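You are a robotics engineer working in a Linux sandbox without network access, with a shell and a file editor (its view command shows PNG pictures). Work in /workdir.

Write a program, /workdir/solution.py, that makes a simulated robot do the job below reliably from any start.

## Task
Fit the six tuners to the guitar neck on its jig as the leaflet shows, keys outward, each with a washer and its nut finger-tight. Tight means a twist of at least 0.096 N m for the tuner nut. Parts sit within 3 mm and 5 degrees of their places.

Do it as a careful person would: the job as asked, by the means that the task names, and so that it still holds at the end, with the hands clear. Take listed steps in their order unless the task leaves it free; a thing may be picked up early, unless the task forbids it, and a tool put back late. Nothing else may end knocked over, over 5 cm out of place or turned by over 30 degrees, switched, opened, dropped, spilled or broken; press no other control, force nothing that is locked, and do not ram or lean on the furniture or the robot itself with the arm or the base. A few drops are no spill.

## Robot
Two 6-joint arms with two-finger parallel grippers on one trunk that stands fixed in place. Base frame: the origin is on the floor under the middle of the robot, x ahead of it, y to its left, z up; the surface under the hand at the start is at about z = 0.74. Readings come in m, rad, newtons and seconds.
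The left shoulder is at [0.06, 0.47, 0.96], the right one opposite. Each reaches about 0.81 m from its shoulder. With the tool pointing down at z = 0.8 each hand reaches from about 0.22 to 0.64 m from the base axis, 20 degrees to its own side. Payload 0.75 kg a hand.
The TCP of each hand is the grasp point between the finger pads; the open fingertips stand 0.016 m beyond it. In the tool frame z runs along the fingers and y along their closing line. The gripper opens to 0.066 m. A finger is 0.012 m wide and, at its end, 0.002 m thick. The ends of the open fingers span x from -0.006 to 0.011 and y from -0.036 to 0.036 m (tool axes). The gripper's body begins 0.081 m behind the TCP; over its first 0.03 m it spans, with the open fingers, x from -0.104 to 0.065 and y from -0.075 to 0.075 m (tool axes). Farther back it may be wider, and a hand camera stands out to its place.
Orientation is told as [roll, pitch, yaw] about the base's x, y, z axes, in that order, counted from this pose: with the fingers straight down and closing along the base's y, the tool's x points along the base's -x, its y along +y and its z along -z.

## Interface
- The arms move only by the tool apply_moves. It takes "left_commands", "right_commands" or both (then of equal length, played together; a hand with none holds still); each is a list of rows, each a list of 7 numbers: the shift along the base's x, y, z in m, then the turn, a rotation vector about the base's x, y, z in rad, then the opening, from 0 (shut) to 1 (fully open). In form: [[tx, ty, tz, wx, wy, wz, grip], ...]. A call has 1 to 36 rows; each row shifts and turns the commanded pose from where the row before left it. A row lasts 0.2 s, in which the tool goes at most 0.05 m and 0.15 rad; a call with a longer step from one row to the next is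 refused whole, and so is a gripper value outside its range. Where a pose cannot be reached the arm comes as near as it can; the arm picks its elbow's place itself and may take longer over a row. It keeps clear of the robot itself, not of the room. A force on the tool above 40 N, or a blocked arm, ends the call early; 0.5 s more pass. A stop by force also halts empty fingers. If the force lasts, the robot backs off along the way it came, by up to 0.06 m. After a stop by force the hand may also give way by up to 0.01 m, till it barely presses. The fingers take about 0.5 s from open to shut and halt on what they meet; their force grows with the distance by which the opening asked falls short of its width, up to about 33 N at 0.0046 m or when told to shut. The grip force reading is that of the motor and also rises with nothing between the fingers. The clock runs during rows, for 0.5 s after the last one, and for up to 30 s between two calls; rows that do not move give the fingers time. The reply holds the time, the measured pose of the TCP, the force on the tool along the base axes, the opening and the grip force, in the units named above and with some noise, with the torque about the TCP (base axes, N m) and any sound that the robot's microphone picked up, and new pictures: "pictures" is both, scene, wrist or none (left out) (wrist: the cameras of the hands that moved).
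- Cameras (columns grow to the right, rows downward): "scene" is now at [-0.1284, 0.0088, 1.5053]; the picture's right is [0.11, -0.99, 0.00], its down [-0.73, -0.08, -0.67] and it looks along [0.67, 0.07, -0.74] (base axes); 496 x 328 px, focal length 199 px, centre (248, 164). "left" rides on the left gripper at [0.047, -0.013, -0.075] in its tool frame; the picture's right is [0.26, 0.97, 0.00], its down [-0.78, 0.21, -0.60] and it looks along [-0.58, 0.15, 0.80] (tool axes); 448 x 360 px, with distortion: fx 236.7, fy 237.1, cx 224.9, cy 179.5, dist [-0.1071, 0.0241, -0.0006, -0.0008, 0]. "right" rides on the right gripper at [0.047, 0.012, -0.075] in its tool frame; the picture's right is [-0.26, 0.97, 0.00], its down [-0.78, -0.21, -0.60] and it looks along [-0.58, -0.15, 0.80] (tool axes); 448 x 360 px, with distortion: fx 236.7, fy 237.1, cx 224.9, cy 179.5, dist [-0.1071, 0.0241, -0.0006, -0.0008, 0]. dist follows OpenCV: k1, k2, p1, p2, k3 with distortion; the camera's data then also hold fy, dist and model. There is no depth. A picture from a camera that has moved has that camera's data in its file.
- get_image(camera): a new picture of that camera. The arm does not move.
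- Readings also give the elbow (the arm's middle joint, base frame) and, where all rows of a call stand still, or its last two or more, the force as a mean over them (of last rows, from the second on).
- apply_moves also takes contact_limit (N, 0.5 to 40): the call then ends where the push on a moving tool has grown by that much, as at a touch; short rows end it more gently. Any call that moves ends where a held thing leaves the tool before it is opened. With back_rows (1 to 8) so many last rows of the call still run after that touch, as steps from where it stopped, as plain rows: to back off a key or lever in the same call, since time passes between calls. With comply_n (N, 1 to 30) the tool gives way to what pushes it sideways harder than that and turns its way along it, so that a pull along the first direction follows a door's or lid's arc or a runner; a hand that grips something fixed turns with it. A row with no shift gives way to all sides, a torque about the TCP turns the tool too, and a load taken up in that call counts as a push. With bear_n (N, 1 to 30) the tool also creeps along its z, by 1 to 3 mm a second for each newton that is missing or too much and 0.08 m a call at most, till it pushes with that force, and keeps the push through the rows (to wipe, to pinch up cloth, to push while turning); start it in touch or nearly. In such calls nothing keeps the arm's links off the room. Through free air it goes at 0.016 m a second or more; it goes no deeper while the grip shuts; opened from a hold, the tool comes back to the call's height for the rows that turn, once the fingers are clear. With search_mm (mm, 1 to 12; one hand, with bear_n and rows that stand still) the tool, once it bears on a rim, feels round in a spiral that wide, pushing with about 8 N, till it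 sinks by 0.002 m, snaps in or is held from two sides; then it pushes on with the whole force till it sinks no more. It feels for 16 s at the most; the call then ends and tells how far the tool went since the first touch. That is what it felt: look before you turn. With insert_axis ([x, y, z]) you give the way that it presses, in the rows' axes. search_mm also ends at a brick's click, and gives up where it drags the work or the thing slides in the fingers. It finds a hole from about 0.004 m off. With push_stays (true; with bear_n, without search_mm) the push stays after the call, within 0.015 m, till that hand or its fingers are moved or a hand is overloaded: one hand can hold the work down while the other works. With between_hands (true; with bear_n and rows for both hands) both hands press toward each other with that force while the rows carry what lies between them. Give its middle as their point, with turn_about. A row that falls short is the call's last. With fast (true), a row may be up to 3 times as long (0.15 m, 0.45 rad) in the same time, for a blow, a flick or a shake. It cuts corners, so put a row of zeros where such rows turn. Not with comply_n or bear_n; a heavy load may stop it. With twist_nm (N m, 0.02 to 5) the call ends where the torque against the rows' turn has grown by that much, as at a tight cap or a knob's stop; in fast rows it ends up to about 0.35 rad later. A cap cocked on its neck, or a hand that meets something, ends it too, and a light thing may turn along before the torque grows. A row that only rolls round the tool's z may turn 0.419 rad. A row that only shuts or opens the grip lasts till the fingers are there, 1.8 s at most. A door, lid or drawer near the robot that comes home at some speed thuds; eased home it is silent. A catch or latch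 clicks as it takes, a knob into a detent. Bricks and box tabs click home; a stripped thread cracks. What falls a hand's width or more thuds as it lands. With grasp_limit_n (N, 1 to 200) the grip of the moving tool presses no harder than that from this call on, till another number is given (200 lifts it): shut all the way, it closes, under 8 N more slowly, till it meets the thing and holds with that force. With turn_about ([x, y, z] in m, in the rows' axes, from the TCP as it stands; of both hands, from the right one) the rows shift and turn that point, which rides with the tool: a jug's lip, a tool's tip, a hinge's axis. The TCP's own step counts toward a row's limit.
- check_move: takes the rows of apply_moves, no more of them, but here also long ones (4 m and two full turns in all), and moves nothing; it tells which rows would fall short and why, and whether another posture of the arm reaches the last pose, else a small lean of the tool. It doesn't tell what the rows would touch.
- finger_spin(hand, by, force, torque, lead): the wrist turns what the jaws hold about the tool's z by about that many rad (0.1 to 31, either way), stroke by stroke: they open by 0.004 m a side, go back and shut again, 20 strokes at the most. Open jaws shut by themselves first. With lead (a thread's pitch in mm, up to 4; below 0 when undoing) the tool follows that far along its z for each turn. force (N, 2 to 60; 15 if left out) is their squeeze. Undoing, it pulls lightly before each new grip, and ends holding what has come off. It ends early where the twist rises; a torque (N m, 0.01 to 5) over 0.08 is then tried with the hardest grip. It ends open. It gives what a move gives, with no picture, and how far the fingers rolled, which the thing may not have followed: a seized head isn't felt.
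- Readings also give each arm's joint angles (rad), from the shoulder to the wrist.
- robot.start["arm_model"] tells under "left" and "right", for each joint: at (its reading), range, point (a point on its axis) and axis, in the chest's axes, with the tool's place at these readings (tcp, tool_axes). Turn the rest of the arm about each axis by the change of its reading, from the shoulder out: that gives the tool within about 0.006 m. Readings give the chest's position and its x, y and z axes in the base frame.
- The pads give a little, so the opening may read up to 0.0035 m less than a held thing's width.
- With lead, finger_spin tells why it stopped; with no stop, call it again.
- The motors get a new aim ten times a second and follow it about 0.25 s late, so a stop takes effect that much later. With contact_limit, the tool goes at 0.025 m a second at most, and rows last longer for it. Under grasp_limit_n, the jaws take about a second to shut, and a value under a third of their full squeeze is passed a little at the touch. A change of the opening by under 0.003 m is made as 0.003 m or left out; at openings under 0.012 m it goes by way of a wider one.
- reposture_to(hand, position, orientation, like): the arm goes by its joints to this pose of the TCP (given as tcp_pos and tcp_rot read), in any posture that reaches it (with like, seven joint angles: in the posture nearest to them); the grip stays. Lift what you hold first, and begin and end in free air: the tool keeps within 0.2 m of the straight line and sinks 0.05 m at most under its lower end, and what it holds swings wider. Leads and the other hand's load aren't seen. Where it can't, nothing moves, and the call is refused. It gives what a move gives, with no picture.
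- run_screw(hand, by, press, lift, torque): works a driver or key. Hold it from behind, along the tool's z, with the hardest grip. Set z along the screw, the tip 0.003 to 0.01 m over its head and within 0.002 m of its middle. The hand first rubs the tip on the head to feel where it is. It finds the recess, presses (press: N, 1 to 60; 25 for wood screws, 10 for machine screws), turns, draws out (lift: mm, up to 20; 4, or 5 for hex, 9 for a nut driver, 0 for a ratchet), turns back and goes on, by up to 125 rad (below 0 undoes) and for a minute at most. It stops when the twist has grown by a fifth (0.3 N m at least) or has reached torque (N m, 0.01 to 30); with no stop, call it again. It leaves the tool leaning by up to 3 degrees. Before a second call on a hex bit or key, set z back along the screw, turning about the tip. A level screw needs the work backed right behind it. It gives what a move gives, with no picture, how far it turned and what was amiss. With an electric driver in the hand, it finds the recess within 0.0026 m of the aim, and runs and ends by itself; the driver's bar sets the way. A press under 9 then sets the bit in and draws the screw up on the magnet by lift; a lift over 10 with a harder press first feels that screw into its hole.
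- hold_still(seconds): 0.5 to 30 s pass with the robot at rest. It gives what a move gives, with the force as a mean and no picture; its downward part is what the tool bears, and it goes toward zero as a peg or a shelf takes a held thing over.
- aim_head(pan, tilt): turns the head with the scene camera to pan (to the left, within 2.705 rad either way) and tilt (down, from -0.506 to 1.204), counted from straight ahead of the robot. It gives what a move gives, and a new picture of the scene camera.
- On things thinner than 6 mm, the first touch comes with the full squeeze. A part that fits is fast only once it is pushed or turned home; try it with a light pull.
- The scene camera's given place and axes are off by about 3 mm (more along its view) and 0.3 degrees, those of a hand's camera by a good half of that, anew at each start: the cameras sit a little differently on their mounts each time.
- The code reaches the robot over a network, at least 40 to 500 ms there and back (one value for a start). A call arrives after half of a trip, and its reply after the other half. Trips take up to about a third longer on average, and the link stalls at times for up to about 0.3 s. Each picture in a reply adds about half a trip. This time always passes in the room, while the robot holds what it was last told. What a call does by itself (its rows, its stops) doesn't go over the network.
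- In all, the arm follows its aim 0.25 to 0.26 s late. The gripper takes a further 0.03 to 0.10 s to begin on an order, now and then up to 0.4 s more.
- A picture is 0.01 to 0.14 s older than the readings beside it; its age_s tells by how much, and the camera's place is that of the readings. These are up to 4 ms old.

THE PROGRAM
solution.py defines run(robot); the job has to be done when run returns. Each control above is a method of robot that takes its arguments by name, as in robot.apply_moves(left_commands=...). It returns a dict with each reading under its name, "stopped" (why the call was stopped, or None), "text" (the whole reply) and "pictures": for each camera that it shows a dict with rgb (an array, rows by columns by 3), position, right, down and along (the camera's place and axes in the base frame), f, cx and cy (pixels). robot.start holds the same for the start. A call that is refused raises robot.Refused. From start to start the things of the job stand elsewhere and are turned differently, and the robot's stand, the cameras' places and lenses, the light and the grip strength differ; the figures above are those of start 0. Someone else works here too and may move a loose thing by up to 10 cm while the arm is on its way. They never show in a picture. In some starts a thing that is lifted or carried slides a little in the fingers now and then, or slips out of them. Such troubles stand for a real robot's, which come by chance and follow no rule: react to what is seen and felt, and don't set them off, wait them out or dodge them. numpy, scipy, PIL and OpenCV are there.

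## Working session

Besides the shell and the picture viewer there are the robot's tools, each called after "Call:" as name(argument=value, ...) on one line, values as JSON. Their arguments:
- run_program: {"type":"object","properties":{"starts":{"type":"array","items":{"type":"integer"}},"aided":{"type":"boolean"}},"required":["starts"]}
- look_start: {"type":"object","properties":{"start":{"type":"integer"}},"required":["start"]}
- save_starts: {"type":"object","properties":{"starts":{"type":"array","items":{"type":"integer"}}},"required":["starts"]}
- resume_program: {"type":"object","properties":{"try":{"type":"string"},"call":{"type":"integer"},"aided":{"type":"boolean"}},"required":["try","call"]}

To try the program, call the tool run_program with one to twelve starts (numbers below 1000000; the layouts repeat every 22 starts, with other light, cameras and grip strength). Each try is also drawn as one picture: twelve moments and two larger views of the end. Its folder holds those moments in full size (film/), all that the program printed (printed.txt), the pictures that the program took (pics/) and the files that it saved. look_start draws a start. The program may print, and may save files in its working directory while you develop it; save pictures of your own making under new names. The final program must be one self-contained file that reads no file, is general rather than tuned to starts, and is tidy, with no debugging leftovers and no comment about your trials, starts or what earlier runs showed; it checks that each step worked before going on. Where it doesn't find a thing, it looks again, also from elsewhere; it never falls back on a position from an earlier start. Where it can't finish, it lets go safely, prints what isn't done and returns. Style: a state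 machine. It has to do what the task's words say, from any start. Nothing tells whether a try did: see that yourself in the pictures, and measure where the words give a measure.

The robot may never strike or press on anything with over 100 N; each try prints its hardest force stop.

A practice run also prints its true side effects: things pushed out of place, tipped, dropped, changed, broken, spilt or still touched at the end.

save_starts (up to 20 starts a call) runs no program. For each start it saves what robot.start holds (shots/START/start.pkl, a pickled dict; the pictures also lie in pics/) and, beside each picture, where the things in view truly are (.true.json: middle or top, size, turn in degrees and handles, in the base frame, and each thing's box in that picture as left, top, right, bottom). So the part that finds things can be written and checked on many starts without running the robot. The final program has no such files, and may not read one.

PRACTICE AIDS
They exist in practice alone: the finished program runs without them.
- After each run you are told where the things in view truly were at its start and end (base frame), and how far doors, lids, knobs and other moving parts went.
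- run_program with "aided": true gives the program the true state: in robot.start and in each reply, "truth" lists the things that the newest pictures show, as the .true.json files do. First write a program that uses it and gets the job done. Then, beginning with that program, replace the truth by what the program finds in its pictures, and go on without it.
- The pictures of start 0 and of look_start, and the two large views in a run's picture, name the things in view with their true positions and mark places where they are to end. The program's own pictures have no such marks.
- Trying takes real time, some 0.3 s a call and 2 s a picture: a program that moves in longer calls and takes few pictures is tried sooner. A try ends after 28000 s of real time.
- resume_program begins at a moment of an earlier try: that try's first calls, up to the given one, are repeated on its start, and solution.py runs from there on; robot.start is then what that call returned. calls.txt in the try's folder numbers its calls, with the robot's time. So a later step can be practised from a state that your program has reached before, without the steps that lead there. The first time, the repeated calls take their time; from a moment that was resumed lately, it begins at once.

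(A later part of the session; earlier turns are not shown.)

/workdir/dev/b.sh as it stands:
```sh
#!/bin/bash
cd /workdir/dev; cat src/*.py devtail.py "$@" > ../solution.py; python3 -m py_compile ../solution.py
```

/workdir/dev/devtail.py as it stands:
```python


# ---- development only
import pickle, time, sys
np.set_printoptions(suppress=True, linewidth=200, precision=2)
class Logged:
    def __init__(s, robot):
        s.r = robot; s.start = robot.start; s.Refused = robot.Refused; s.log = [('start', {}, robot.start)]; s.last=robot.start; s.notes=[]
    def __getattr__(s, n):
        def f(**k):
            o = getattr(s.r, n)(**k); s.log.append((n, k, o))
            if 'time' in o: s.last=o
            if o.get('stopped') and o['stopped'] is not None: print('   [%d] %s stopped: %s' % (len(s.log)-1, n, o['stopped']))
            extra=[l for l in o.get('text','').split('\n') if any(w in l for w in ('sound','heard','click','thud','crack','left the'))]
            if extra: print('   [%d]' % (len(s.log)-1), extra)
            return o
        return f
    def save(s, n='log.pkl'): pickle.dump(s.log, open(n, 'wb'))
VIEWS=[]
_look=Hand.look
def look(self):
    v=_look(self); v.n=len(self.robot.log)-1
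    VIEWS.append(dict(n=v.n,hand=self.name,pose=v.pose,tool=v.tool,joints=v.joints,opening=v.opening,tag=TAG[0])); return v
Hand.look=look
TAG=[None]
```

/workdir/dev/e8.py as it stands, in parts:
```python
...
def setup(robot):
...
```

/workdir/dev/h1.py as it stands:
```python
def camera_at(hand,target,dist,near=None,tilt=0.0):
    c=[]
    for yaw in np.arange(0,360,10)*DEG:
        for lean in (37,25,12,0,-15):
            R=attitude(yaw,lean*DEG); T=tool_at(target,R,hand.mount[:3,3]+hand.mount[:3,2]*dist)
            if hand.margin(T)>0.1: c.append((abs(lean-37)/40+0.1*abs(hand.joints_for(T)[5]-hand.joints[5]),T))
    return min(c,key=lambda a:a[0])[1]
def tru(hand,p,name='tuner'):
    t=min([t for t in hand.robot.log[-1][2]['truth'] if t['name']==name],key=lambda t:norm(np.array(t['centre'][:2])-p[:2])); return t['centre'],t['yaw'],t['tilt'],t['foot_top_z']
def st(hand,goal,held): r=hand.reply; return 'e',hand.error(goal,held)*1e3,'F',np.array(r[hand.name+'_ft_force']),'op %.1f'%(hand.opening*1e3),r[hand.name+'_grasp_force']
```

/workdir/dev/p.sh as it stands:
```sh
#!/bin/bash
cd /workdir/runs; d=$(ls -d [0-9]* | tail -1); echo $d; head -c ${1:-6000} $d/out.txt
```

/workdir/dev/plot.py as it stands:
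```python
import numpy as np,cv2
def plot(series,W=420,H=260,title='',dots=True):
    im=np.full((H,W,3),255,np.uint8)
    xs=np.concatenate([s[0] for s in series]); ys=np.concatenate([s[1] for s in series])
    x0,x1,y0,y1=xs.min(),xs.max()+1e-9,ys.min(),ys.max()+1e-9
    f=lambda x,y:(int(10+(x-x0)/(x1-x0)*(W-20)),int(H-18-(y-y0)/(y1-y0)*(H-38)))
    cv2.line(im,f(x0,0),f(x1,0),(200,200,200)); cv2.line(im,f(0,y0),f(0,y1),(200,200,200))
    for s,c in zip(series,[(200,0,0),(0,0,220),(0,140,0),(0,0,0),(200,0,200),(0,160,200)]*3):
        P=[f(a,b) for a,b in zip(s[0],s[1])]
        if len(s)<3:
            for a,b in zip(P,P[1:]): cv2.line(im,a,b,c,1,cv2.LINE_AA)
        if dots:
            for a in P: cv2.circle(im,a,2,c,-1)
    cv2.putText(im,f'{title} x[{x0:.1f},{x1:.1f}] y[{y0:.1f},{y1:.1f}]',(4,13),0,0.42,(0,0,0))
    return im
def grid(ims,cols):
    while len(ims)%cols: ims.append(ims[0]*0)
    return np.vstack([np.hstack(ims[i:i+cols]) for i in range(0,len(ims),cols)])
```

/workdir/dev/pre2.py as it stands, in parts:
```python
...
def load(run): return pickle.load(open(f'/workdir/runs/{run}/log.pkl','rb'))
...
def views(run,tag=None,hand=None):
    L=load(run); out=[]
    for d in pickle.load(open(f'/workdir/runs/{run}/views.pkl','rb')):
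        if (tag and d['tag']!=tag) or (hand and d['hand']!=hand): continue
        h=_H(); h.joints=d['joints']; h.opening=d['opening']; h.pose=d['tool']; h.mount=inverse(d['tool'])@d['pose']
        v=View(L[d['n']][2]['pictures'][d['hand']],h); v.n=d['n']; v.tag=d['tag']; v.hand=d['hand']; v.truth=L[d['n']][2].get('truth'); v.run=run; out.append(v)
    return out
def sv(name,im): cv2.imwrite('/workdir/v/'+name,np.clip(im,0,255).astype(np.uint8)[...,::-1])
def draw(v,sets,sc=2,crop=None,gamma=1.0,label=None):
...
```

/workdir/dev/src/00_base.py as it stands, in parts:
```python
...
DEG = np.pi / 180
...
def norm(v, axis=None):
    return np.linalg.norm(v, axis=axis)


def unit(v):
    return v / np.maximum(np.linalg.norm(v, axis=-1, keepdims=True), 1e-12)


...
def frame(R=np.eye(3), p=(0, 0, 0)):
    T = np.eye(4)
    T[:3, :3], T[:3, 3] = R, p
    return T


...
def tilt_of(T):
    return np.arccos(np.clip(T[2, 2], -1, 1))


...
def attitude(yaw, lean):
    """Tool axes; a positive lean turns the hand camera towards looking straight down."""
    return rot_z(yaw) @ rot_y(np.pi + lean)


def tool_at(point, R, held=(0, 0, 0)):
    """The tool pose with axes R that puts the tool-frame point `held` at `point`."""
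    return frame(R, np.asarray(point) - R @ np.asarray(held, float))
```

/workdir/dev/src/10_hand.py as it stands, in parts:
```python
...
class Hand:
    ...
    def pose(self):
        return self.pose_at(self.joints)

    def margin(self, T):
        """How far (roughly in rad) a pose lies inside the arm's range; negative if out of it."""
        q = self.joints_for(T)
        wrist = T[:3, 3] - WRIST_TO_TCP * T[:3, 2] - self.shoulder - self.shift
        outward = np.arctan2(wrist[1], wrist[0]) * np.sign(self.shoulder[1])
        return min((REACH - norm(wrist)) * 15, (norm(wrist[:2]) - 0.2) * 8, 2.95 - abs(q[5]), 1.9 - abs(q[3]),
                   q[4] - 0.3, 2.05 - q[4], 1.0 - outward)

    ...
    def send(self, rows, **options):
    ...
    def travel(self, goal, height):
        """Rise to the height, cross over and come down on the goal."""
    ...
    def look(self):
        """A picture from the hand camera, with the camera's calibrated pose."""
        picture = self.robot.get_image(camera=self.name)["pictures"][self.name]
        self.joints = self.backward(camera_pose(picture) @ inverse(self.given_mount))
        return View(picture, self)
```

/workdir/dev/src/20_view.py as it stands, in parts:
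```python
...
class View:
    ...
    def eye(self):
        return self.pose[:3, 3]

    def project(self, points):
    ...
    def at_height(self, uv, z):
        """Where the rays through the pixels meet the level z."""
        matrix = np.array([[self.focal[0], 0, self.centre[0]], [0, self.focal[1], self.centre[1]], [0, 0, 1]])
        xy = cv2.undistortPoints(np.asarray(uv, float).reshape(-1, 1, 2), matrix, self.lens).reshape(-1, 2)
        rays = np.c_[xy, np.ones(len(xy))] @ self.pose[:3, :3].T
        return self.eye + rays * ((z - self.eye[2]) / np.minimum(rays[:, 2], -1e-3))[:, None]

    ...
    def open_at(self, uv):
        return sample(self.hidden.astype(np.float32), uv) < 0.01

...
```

View /workdir/v/t.png

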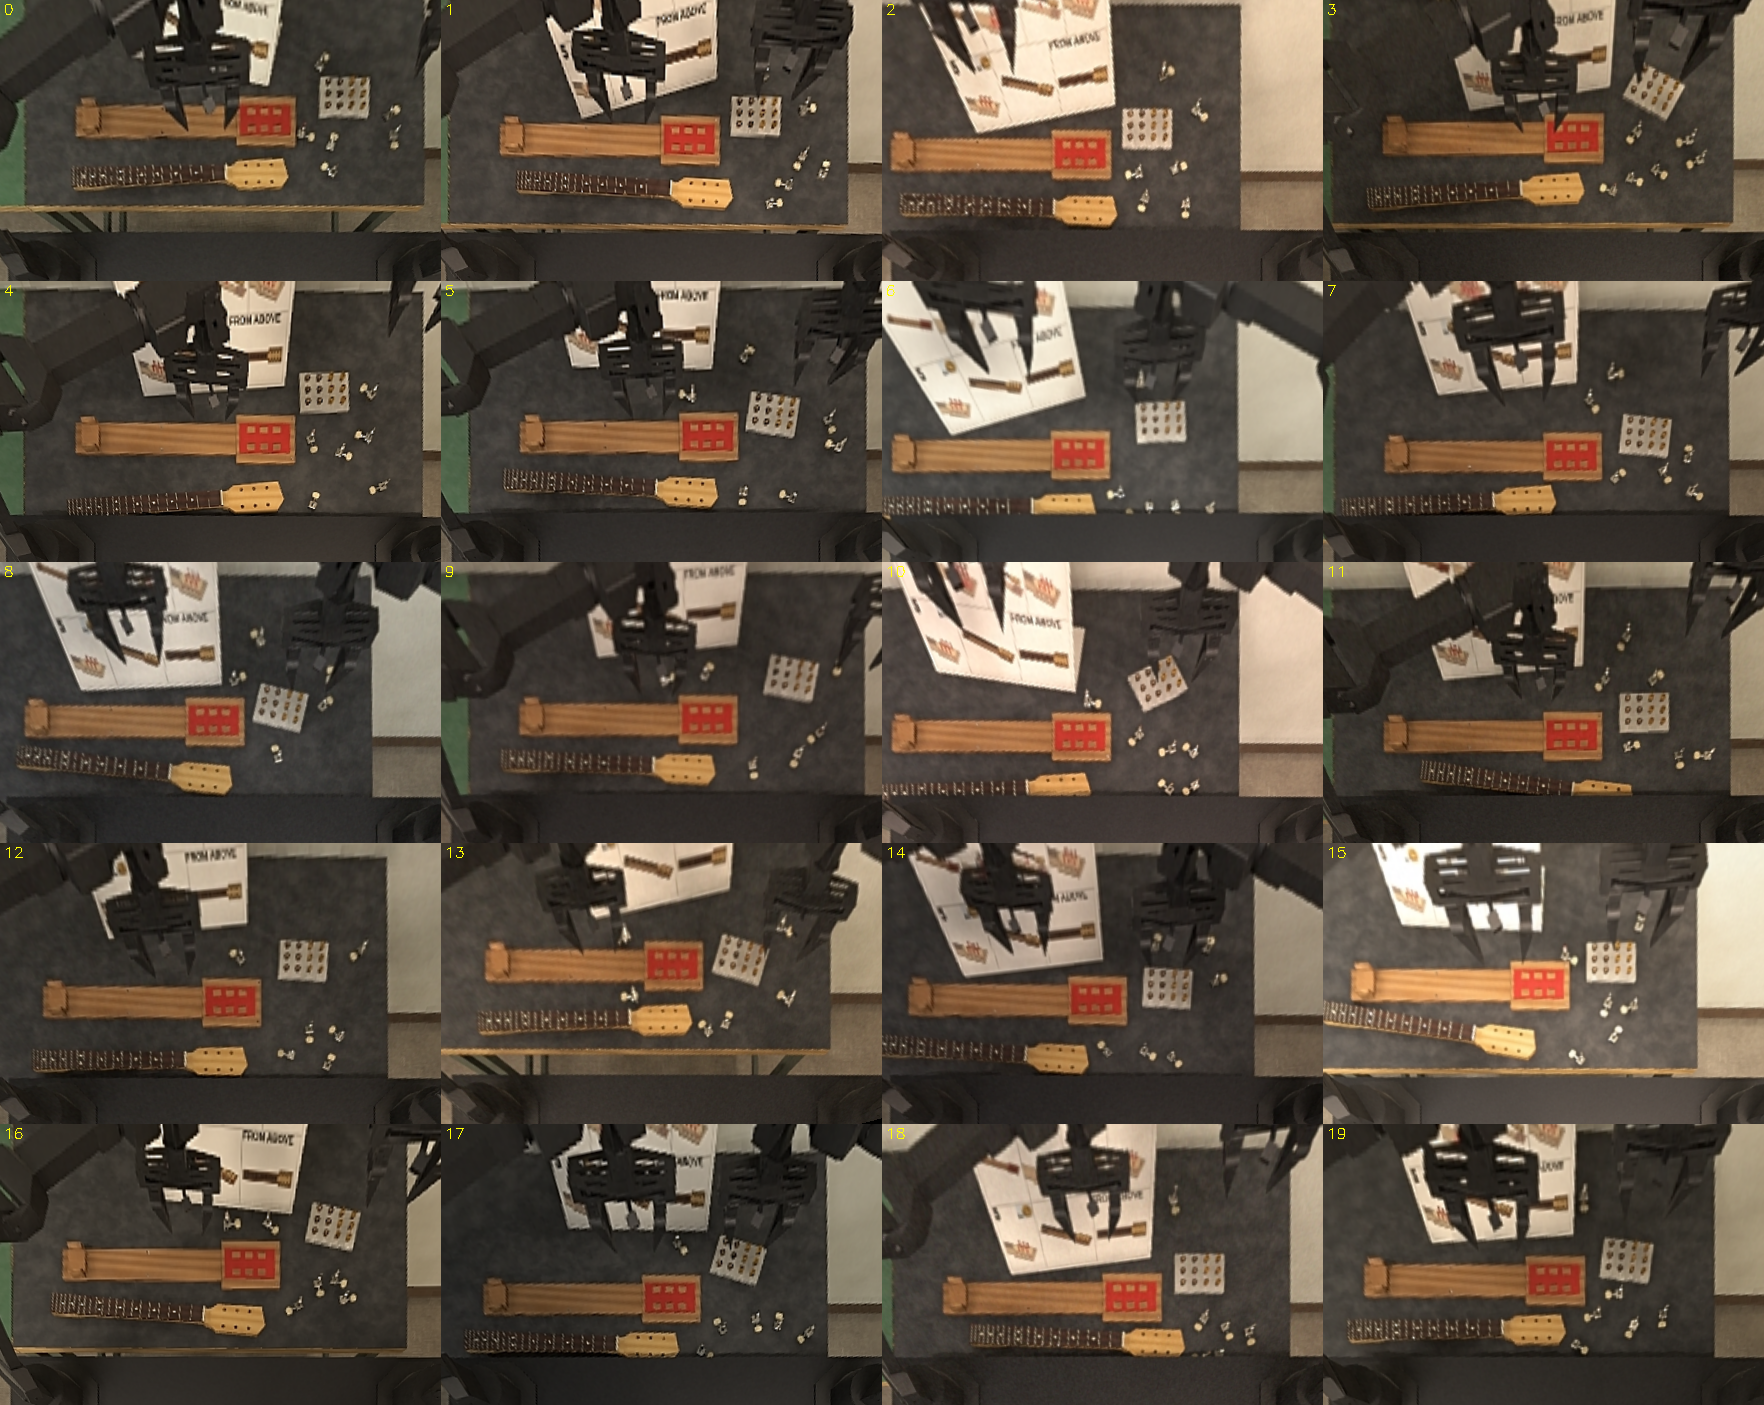

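```bash
cd /workdir/dev; cat > d4.py <<'EOF'
from pre2 import *
V=views('011_start7')
def sees(v):
    u=v.project(np.array([[0.16,y,0.8] for y in np.arange(-0.3,0.5,0.05)])); d=(np.array([[0.16,y,0.8] for y in np.arange(-0.3,0.5,0.05)])-v.eye)@v.pose[:3,2]
    return (v.open_at(u)&(d>0.02)).sum()
V=sorted(V,key=sees)[::-1][:6]
ys=np.arange(-0.45,0.5,0.01)
L=lambda x,z:np.c_[np.full(len(ys),x),ys,np.full(len(ys),z)]
def front(v,P): return P[(P-v.eye)@v.pose[:3,2]>0.03]
sv('t.png',grid([draw(v,[front(v,L(0.16,0.833)),front(v,L(0.16,0.77)),front(v,L(0.19,0.74))],1.4 and 1,gamma=0.55) for v in V],3))
EOF
python3 d4.py
```

```text
(no output)
```

View /workdir/v/t.png

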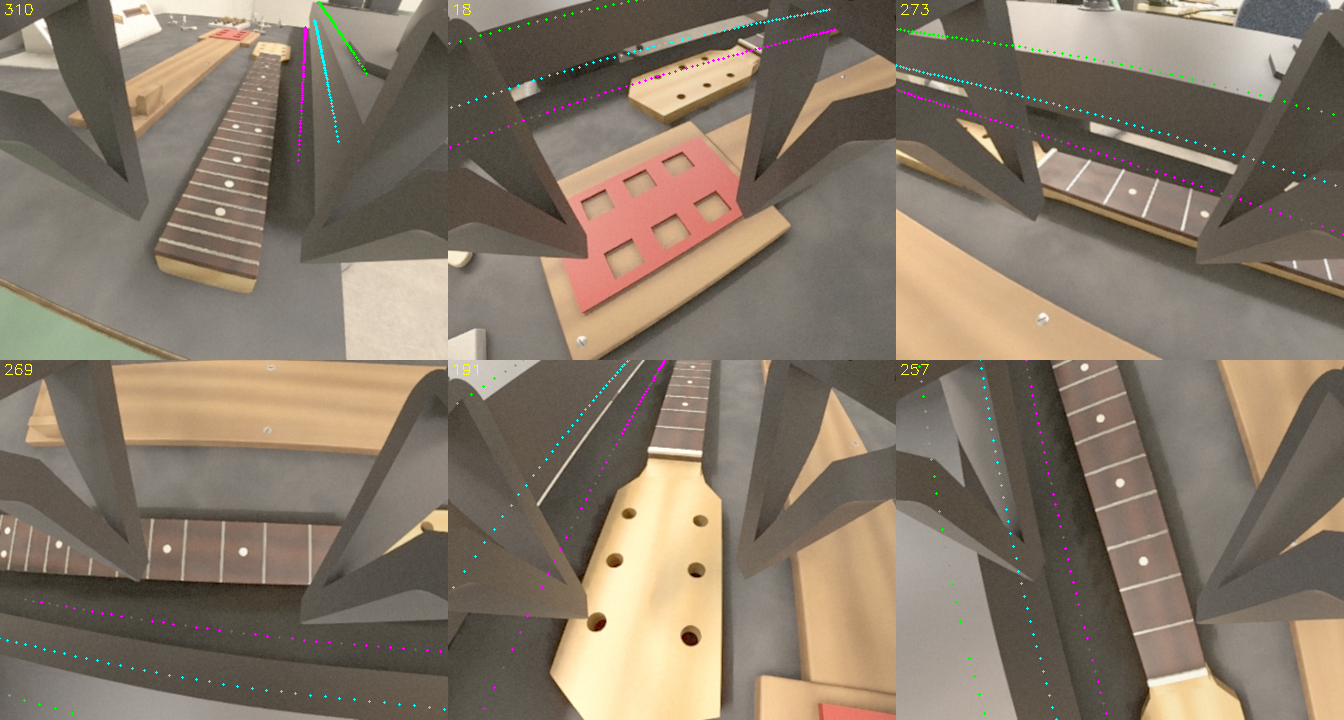

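```bash
cd /workdir/dev; cat > d5.py <<'EOF'
from pre2 import *
import json
V={v.n:v for v in views('011_start7')}
def ray(v,uv):
    p=v.at_height([uv],v.eye[2]-0.05)[0]; return v.eye[[0,2]],unit((p-v.eye)[[0,2]])
def cross(a,b):
    t=np.linalg.solve(np.c_[a[1],-b[1]],b[0]-a[0]); return a[0]+a[1]*t[0]
print('top',cross(ray(V[273],(343,307)),ray(V[257],(368,79)))*1e3,cross(ray(V[273],(93,254)),ray(V[257],(368,79)))*1e3,'bottom',cross(ray(V[273],(193,231)),ray(V[257],(281,79)))*1e3)
for s in range(20):
    for c in ('scene','left','right'):
        for t in json.load(open(f'/workdir/shots/{s}/pics/000_{c}.true.json'))['things']:
            if 'leaf' in t['name']: print(s,c,t)
L=load('020_start7')
for e in L:
    for t in e[2].get('truth') or []:
        if t['name'] not in('tuner','guitar neck','fibre washer','tuner nut'): print(t); break
    else: continue
    break
EOF
python3 d5.py; cat /workdir/runs/020_start7/calls.txt | head -5; ls -la /workdir/runs/020_start7/ ; du -sh /workdir/runs; df -h /workdir | tail -1
```

```text
top [154.52 820.91] [153.91 820.29] bottom [193.42 791.57]
2 scene {'name': 'tuner leaflet', 'centre': [0.648, 0.236, 0.873], 'size': [0.42, 0.193, 0.265], 'yaw': -79.0, 'tilt': 0, 'foot_top_z': [0.74, 1.005], 'box': [239, 21, 345, 108]}
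2 left {'name': 'tuner leaflet', 'centre': [0.648, 0.236, 0.873], 'size': [0.42, 0.193, 0.265], 'yaw': -79.0, 'tilt': 0, 'foot_top_z': [0.74, 1.005], 'box': [34, 167, 323, 349]}
2 right {'name': 'tuner leaflet', 'centre': [0.648, 0.236, 0.873], 'size': [0.42, 0.193, 0.265], 'yaw': -79.0, 'tilt': 0, 'foot_top_z': [0.74, 1.005]}
{'name': 'peg board', 'centre': [0.455, -0.258, 0.752], 'size': [0.145, 0.11, 0.024], 'yaw': -97.0, 'tilt': 0, 'foot_top_z': [0.74, 0.763]}
1 5.0 s apply_moves
2 7.7 s apply_moves
3 9.0 s aim_head
4 16.1 s apply_moves
5 16.3 s get_image
total 86964
drwxr-xr-x  4 agent agent     4096 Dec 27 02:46 .
drwxr-xr-x 24 agent agent     4096 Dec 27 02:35 ..
-rw-r--r--  1 agent agent    23262 Jan  1  1970 calls.txt
drwxr-xr-x  2 agent agent     4096 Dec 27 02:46 film
-rw-r--r--  1 agent agent  1123522 Jan  1  1970 film.png
-rw-r--r--  1 agent agent 87747806 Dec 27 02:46 log.pkl
-rw-r--r--  1 agent agent     3261 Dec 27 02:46 out.txt
drwxr-xr-x  2 agent agent    20480 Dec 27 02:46 pics
-rw-r--r--  1 agent agent        0 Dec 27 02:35 printed.txt
-rw-r--r--  1 agent agent    34548 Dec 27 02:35 solution.py
-rw-r--r--  1 agent agent    73620 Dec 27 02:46 views.pkl
492M	/workdir/runs
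/dev/vda        252G  1.9G   80G   3% /
```

```bash
cd /workdir/dev; cat > g1.py <<'EOF'
@dev
def run(robot):
    H,park,plate=setup(robot); hand=H['left']
    robot.aim_head(pan=0.0,tilt=0.9)
    TAG[0]='stand'
    for p,yaw,lean in (([0.22,0.25,0.86],90,-10),([0.30,0.25,0.82],90,-25),([0.33,0.2,0.80],130,-35),([0.33,0.25,0.86],170,0),([0.26,0.25,0.90],170,20),([0.22,0.3,0.87],-90,0)):
        T=frame(attitude(yaw*DEG,lean*DEG),p); print('margin',hand.margin(T))
        if hand.margin(T)>-0.3: hand.travel(T,0.88); hand.look()
    for y in (0.25,0.44):
      for yaw in (90,-90):
        T=frame(attitude(yaw*DEG,0),[0.30,y,0.88]); hand.travel(T,0.88); print(y,yaw,hand.joints)
        for x in (0.26,0.245,0.23,0.215):
            r=robot.check_move(left_commands=[[x-0.30,0,0,0,0,0,1]]+[[0,0,-0.01,0,0,0,1]]*12)
            print(x,r['text'][:420].replace('\n',' | '))
    hand.travel(park['left'],0.9)
    hand=H['right']
    for lean in (-45,-60):
        T=tool_at([0.40,-0.4,0.84],attitude(20*DEG,lean*DEG)); hand.travel(T,0.86); T=tool_at([0.66,-0.3,0.84],attitude(16*DEG,lean*DEG)); hand.travel(T,0.86)
        for k in range(14):
            r=hand.send([[0.01,0.0027,0,0,0,0,1]]); P=hand.pose; print(lean,round(norm(P[:2,3]-hand.shoulder[:2])*1e3),round(P[2,3]*1e3),round(tilt_of(P)/DEG),hand.joints.round(3)*1000,[l[:150] for l in r['text'].split('\n') if 'short' in l or 'reach' in l])
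            if r['stopped']: break
EOF
./b.sh e8.py h1.py g1.py
```

```text
(no output)
```

Call:
run_program(starts=[10], aided=true)

```text
start 10: the program ran to its end; ended at 182 s after 96 calls; force stops 1, the hardest at 40 N; side effects: none; picture: runs/021_start10/film.png
truly, at the start (base frame, m): guitar neck middle [0.227, 0.4, 0.754], turned -87.0 degrees; tuner middle [0.496, 0.077, 0.762], turned -12.0 degrees; fibre washer middle [0.501, -0.086, 0.761], turned -63.0 degrees; tuner middle [0.246, -0.141, 0.762], turned 138.0 degrees; fibre washer middle [0.531, -0.071, 0.761], turned -63.0 degrees; tuner middle [0.354, -0.146, 0.762], turned -164.0 degrees; fibre washer middle [0.562, -0.056, 0.761], turned -63.0 degrees; tuner middle [0.354, -0.214, 0.762], turned 136.0 degrees; fibre washer middle [0.516, -0.117, 0.761], turned -63.0 degrees; tuner middle [0.242, -0.216, 0.762], turned -148.0 degrees; fibre washer middle [0.546, -0.102, 0.761], turned -63.0 degrees; tuner middle [0.39, -0.052, 0.762], turned -136.0 degrees; fibre washer middle [0.577, -0.086, 0.761], turned -63.0 degrees; tuner nut middle [0.531, -0.147, 0.763], turned -63.0 degrees; tuner nut middle [0.562, -0.132, 0.763], turned -63.0 degrees; tuner nut middle [0.592, -0.117, 0.763], turned -63.0 degrees
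truly, at the end (base frame, m): guitar neck middle [0.227, 0.4, 0.754], turned -87.0 degrees; tuner middle [0.496, 0.077, 0.762], turned -12.0 degrees; tuner middle [0.246, -0.141, 0.762], turned 138.0 degrees; tuner middle [0.354, -0.146, 0.762], turned -164.0 degrees; tuner middle [0.354, -0.214, 0.762], turned 136.0 degrees; tuner middle [0.242, -0.216, 0.762], turned -148.0 degrees; tuner middle [0.39, -0.052, 0.762], turned -136.0 degrees; tuner nut middle [0.577, -0.162, 0.763], turned -63.0 degrees; peg board middle [0.554, -0.117, 0.752], turned -63.0 degrees; tuner leaflet middle [0.658, 0.325, 0.873], turned -98.0 degrees
```

```bash
/workdir/dev/p.sh 12000
```

```text
021_start10
plate [391.06 116.19 757.  ] 0.18717576444857464 0.6809251733693775
margin 0.26801067279896706
margin 0.2756239234872808
margin -0.17100616460132034
margin 0.3509914543937649
margin 0.36826272979771324
margin 0.26166554979603607
0.25 90 [-0.74  0.27  1.92 -0.01  0.95 -2.35]
0.26 every row is in reach
0.245 every row is in reach
0.23 left hand would fall short: row 10, 11, 12, 13 (row 10: the arm would meet the robot's body; short by 0.009 m and 0.0 rad; no clear posture reaches the last pose from here; it does with the tool turned by [-0.192, 0.175, 0.0] rad about the base axes)
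0.215 left hand would fall short: row 7, 8, 9, 10, 11, 12, 13 (row 7: the arm would meet the robot's body; short by 0.009 m and 0.0 rad; no clear posture reaches the last pose from here; it does with the tool turned by [-0.035, 0.524, -0.017] rad about the base axes)
0.25 -90 [-0.74  0.28  1.91 -0.02  0.95  0.8 ]
0.26 every row is in reach
0.245 every row is in reach
0.23 left hand would fall short: row 10, 11, 12, 13 (row 10: the arm would meet the robot's body; short by 0.01 m and 0.0 rad; no clear posture reaches the last pose from here; it does with the tool turned by [0.0, 0.262, 0.0] rad about the base axes)
0.215 left hand would fall short: row 7, 8, 9, 10, 11, 12, 13 (row 7: the arm would meet the robot's body; short by 0.012 m and 0.0 rad; no clear posture reaches the last pose from here; it does with the tool turned by [-0.017, 0.524, -0.017] rad about the base axes)
0.44 90 [-0.13  0.03  2.21 -0.01  0.9  -1.73]
0.26 every row is in reach
0.245 every row is in reach
0.23 left hand would fall short: row 8, 9, 10, 11, 12, 13 (row 8: the arm would meet the robot's body; short by 0.01 m and 0.0 rad; no clear posture reaches the last pose from here; it does with the tool turned by [-0.192, 0.175, 0.0] rad about the base axes)
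0.215 left hand would fall short: row 5, 6, 7, 8, 9, 10, 11, 12, 13 (row 5: the arm would meet the robot's body; short by 0.013 m and 0.0 rad; no clear posture reaches the last pose from here; it does with the tool turned by [-0.017, 0.524, 0.0] rad about the base axes)
0.44 -90 [-0.12  0.02  2.21 -0.01  0.9   1.41]
0.26 every row is in reach
0.245 every row is in reach
0.23 left hand would fall short: row 8, 9, 10, 11, 12, 13 (row 8: the arm would meet the robot's body; short by 0.006 m and 0.0 rad; no clear posture reaches the last pose from here; it does with the tool turned by [-0.017, 0.262, 0.0] rad about the base axes)
0.215 left hand would fall short: row 5, 6, 7, 8, 9, 10, 11, 12, 13 (row 5: the arm would meet the robot's body; short by 0.011 m and 0.0 rad; no clear posture reaches the last pose from here; it does with the tool turned by [-0.017, 0.524, 0.0] rad about the base axes)
-45 631 832 136 [ 272.  915. 1257.   40.  164.  -74.] []
-45 641 831 136 [ 273.  946. 1200.   29.  191.  -61.] []
-45 651 831 136 [ 272.  977. 1137.   32.  223.  -65.] []
-45 661 830 136 [ 272. 1009. 1077.   29.  251.  -61.] []
-45 672 830 136 [ 272. 1046. 1003.   25.  288.  -58.] []
-45 681 830 136 [ 272. 1082.  933.   23.  324.  -55.] []
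-45 692 830 136 [ 272. 1123.  850.   25.  368.  -59.] []
-45 703 829 136 [ 273. 1168.  762.   15.  408.  -49.] []
-45 714 829 136 [ 273. 1222.  654.   13.  464.  -47.] []
-45 724 829 136 [ 272. 1284.  531.   15.  525.  -50.] []
-45 734 828 136 [ 273. 1356.  388.   13.  598.  -47.] []
   [79] apply_moves stopped: stopped in row 1 (right hand): the force on the tool passed its limit at 40 N (the readings are from after the stop); the commanded pose is now the measured one
-45 743 847 134 [ 273. 1389.  271.   16.  655.  -50.] ['right hand out of reach, approached as far as the arm can: row 1 (row 1: joint 2 at its end (1 is at the shoulder); short by 0.005 m and 0.0 rad)']
-60 425 860 121 [  133.   439.  2277.  2870.   589. -3056.] []
-60 435 860 121 [  139.   455.  2239.  2870.   564. -3050.] []
-60 446 860 121 [  143.   476.  2199.  2864.   546. -3041.] []
-60 457 859 121 [  146.   497.  2160.  2868.   527. -3038.] []
-60 467 859 121 [  149.   517.  2123.  2859.   510. -3027.] []
-60 476 858 121 [  155.   537.  2088.  2858.   496. -3022.] []
-60 486 858 121 [  160.   554.  2047.  2859.   470. -3015.] []
-60 496 858 121 [  160.   573.  2007.  2846.   451. -3002.] []
-60 507 857 121 [  163.   596.  1967.  2841.   433. -2993.] []
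-60 517 857 121 [  164.   617.  1925.  2829.   412. -2979.] []
-60 527 857 121 [  165.   635.  1885.  2816.   391. -2964.] []
-60 538 857 121 [  170.   658.  1840.  2808.   369. -2951.] []
-60 549 857 121 [  170.   681.  1793.  2785.   345. -2927.] []
-60 559 857 121 [  174.   702.  1749.  2771.   323. -2909.] []
```

```bash
cd /workdir/dev
cat > d6.py <<'EOF'
from pre2 import *
V=views('021_start10','stand')
ys=np.arange(-0.45,0.7,0.01)
L=lambda x,z:np.c_[np.full(len(ys),x),ys,np.full(len(ys),z)]
def front(v,P): return P[(P-v.eye)@v.pose[:3,2]>0.03]
sv('t.png',grid([draw(v,[front(v,L(0.154,0.82)),front(v,L(0.193,0.79)),front(v,L(0.193,0.77))],1,gamma=0.55) for v in V],3))
EOF
python3 d6.py
```

```text
(no output)
```

View /workdir/v/t.png

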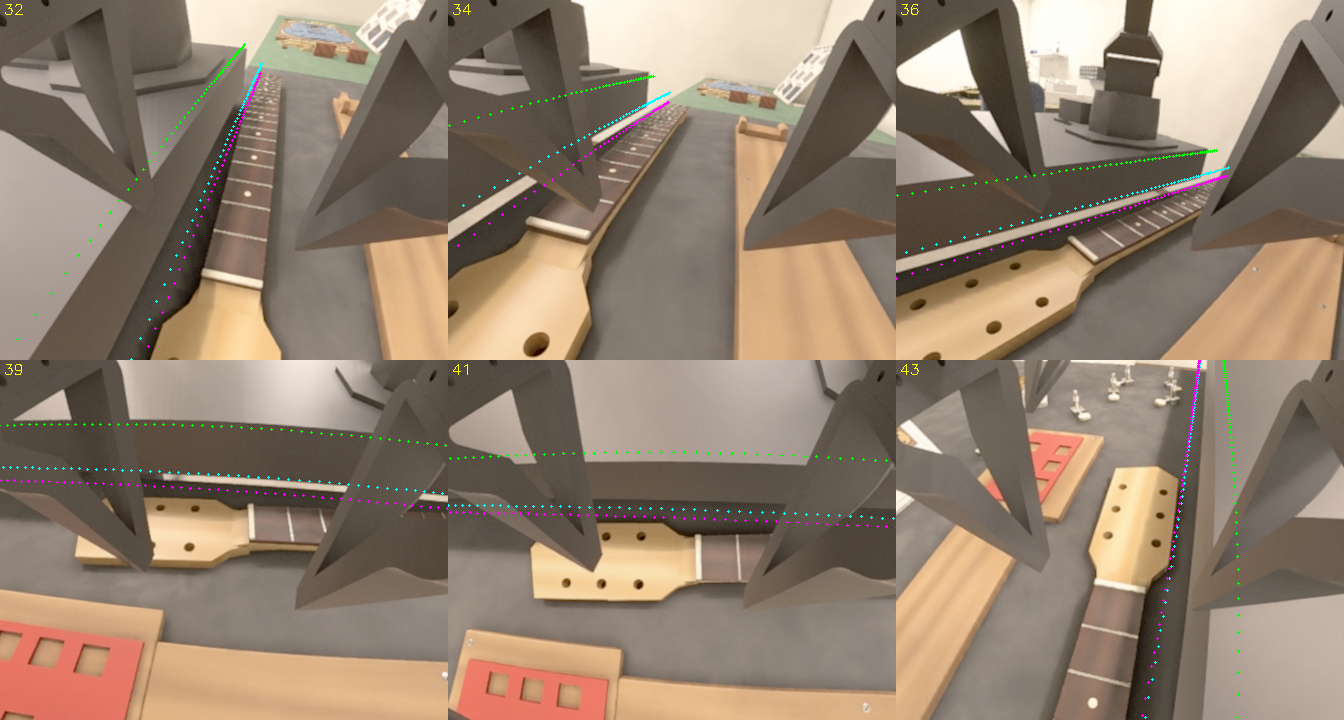

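```bash
cd /workdir/dev; cat > d7.py <<'EOF'
from pre2 import *
ims=[]
for run in ('021_start10','010_start2','010_start12','020_start7'):
    L=load(run); e=[e for e in L if e[0]=='aim_head'][0]; ims.append(e[2]['pictures']['scene']['rgb'])
sv('t.png',grid(ims,2))
EOF
python3 d7.py
```

```text
Traceback (most recent call last):
  File "/workdir/dev/d7.py", line 4, in <module>
    L=load(run); e=[e for e in L if e[0]=='aim_head'][0]; ims.append(e[2]['pictures']['scene']['rgb'])
                   ~~~~~~~~~~~~~~~~~~~~~~~~~~~~~~~~~~^^^
IndexError: list index out of range
```

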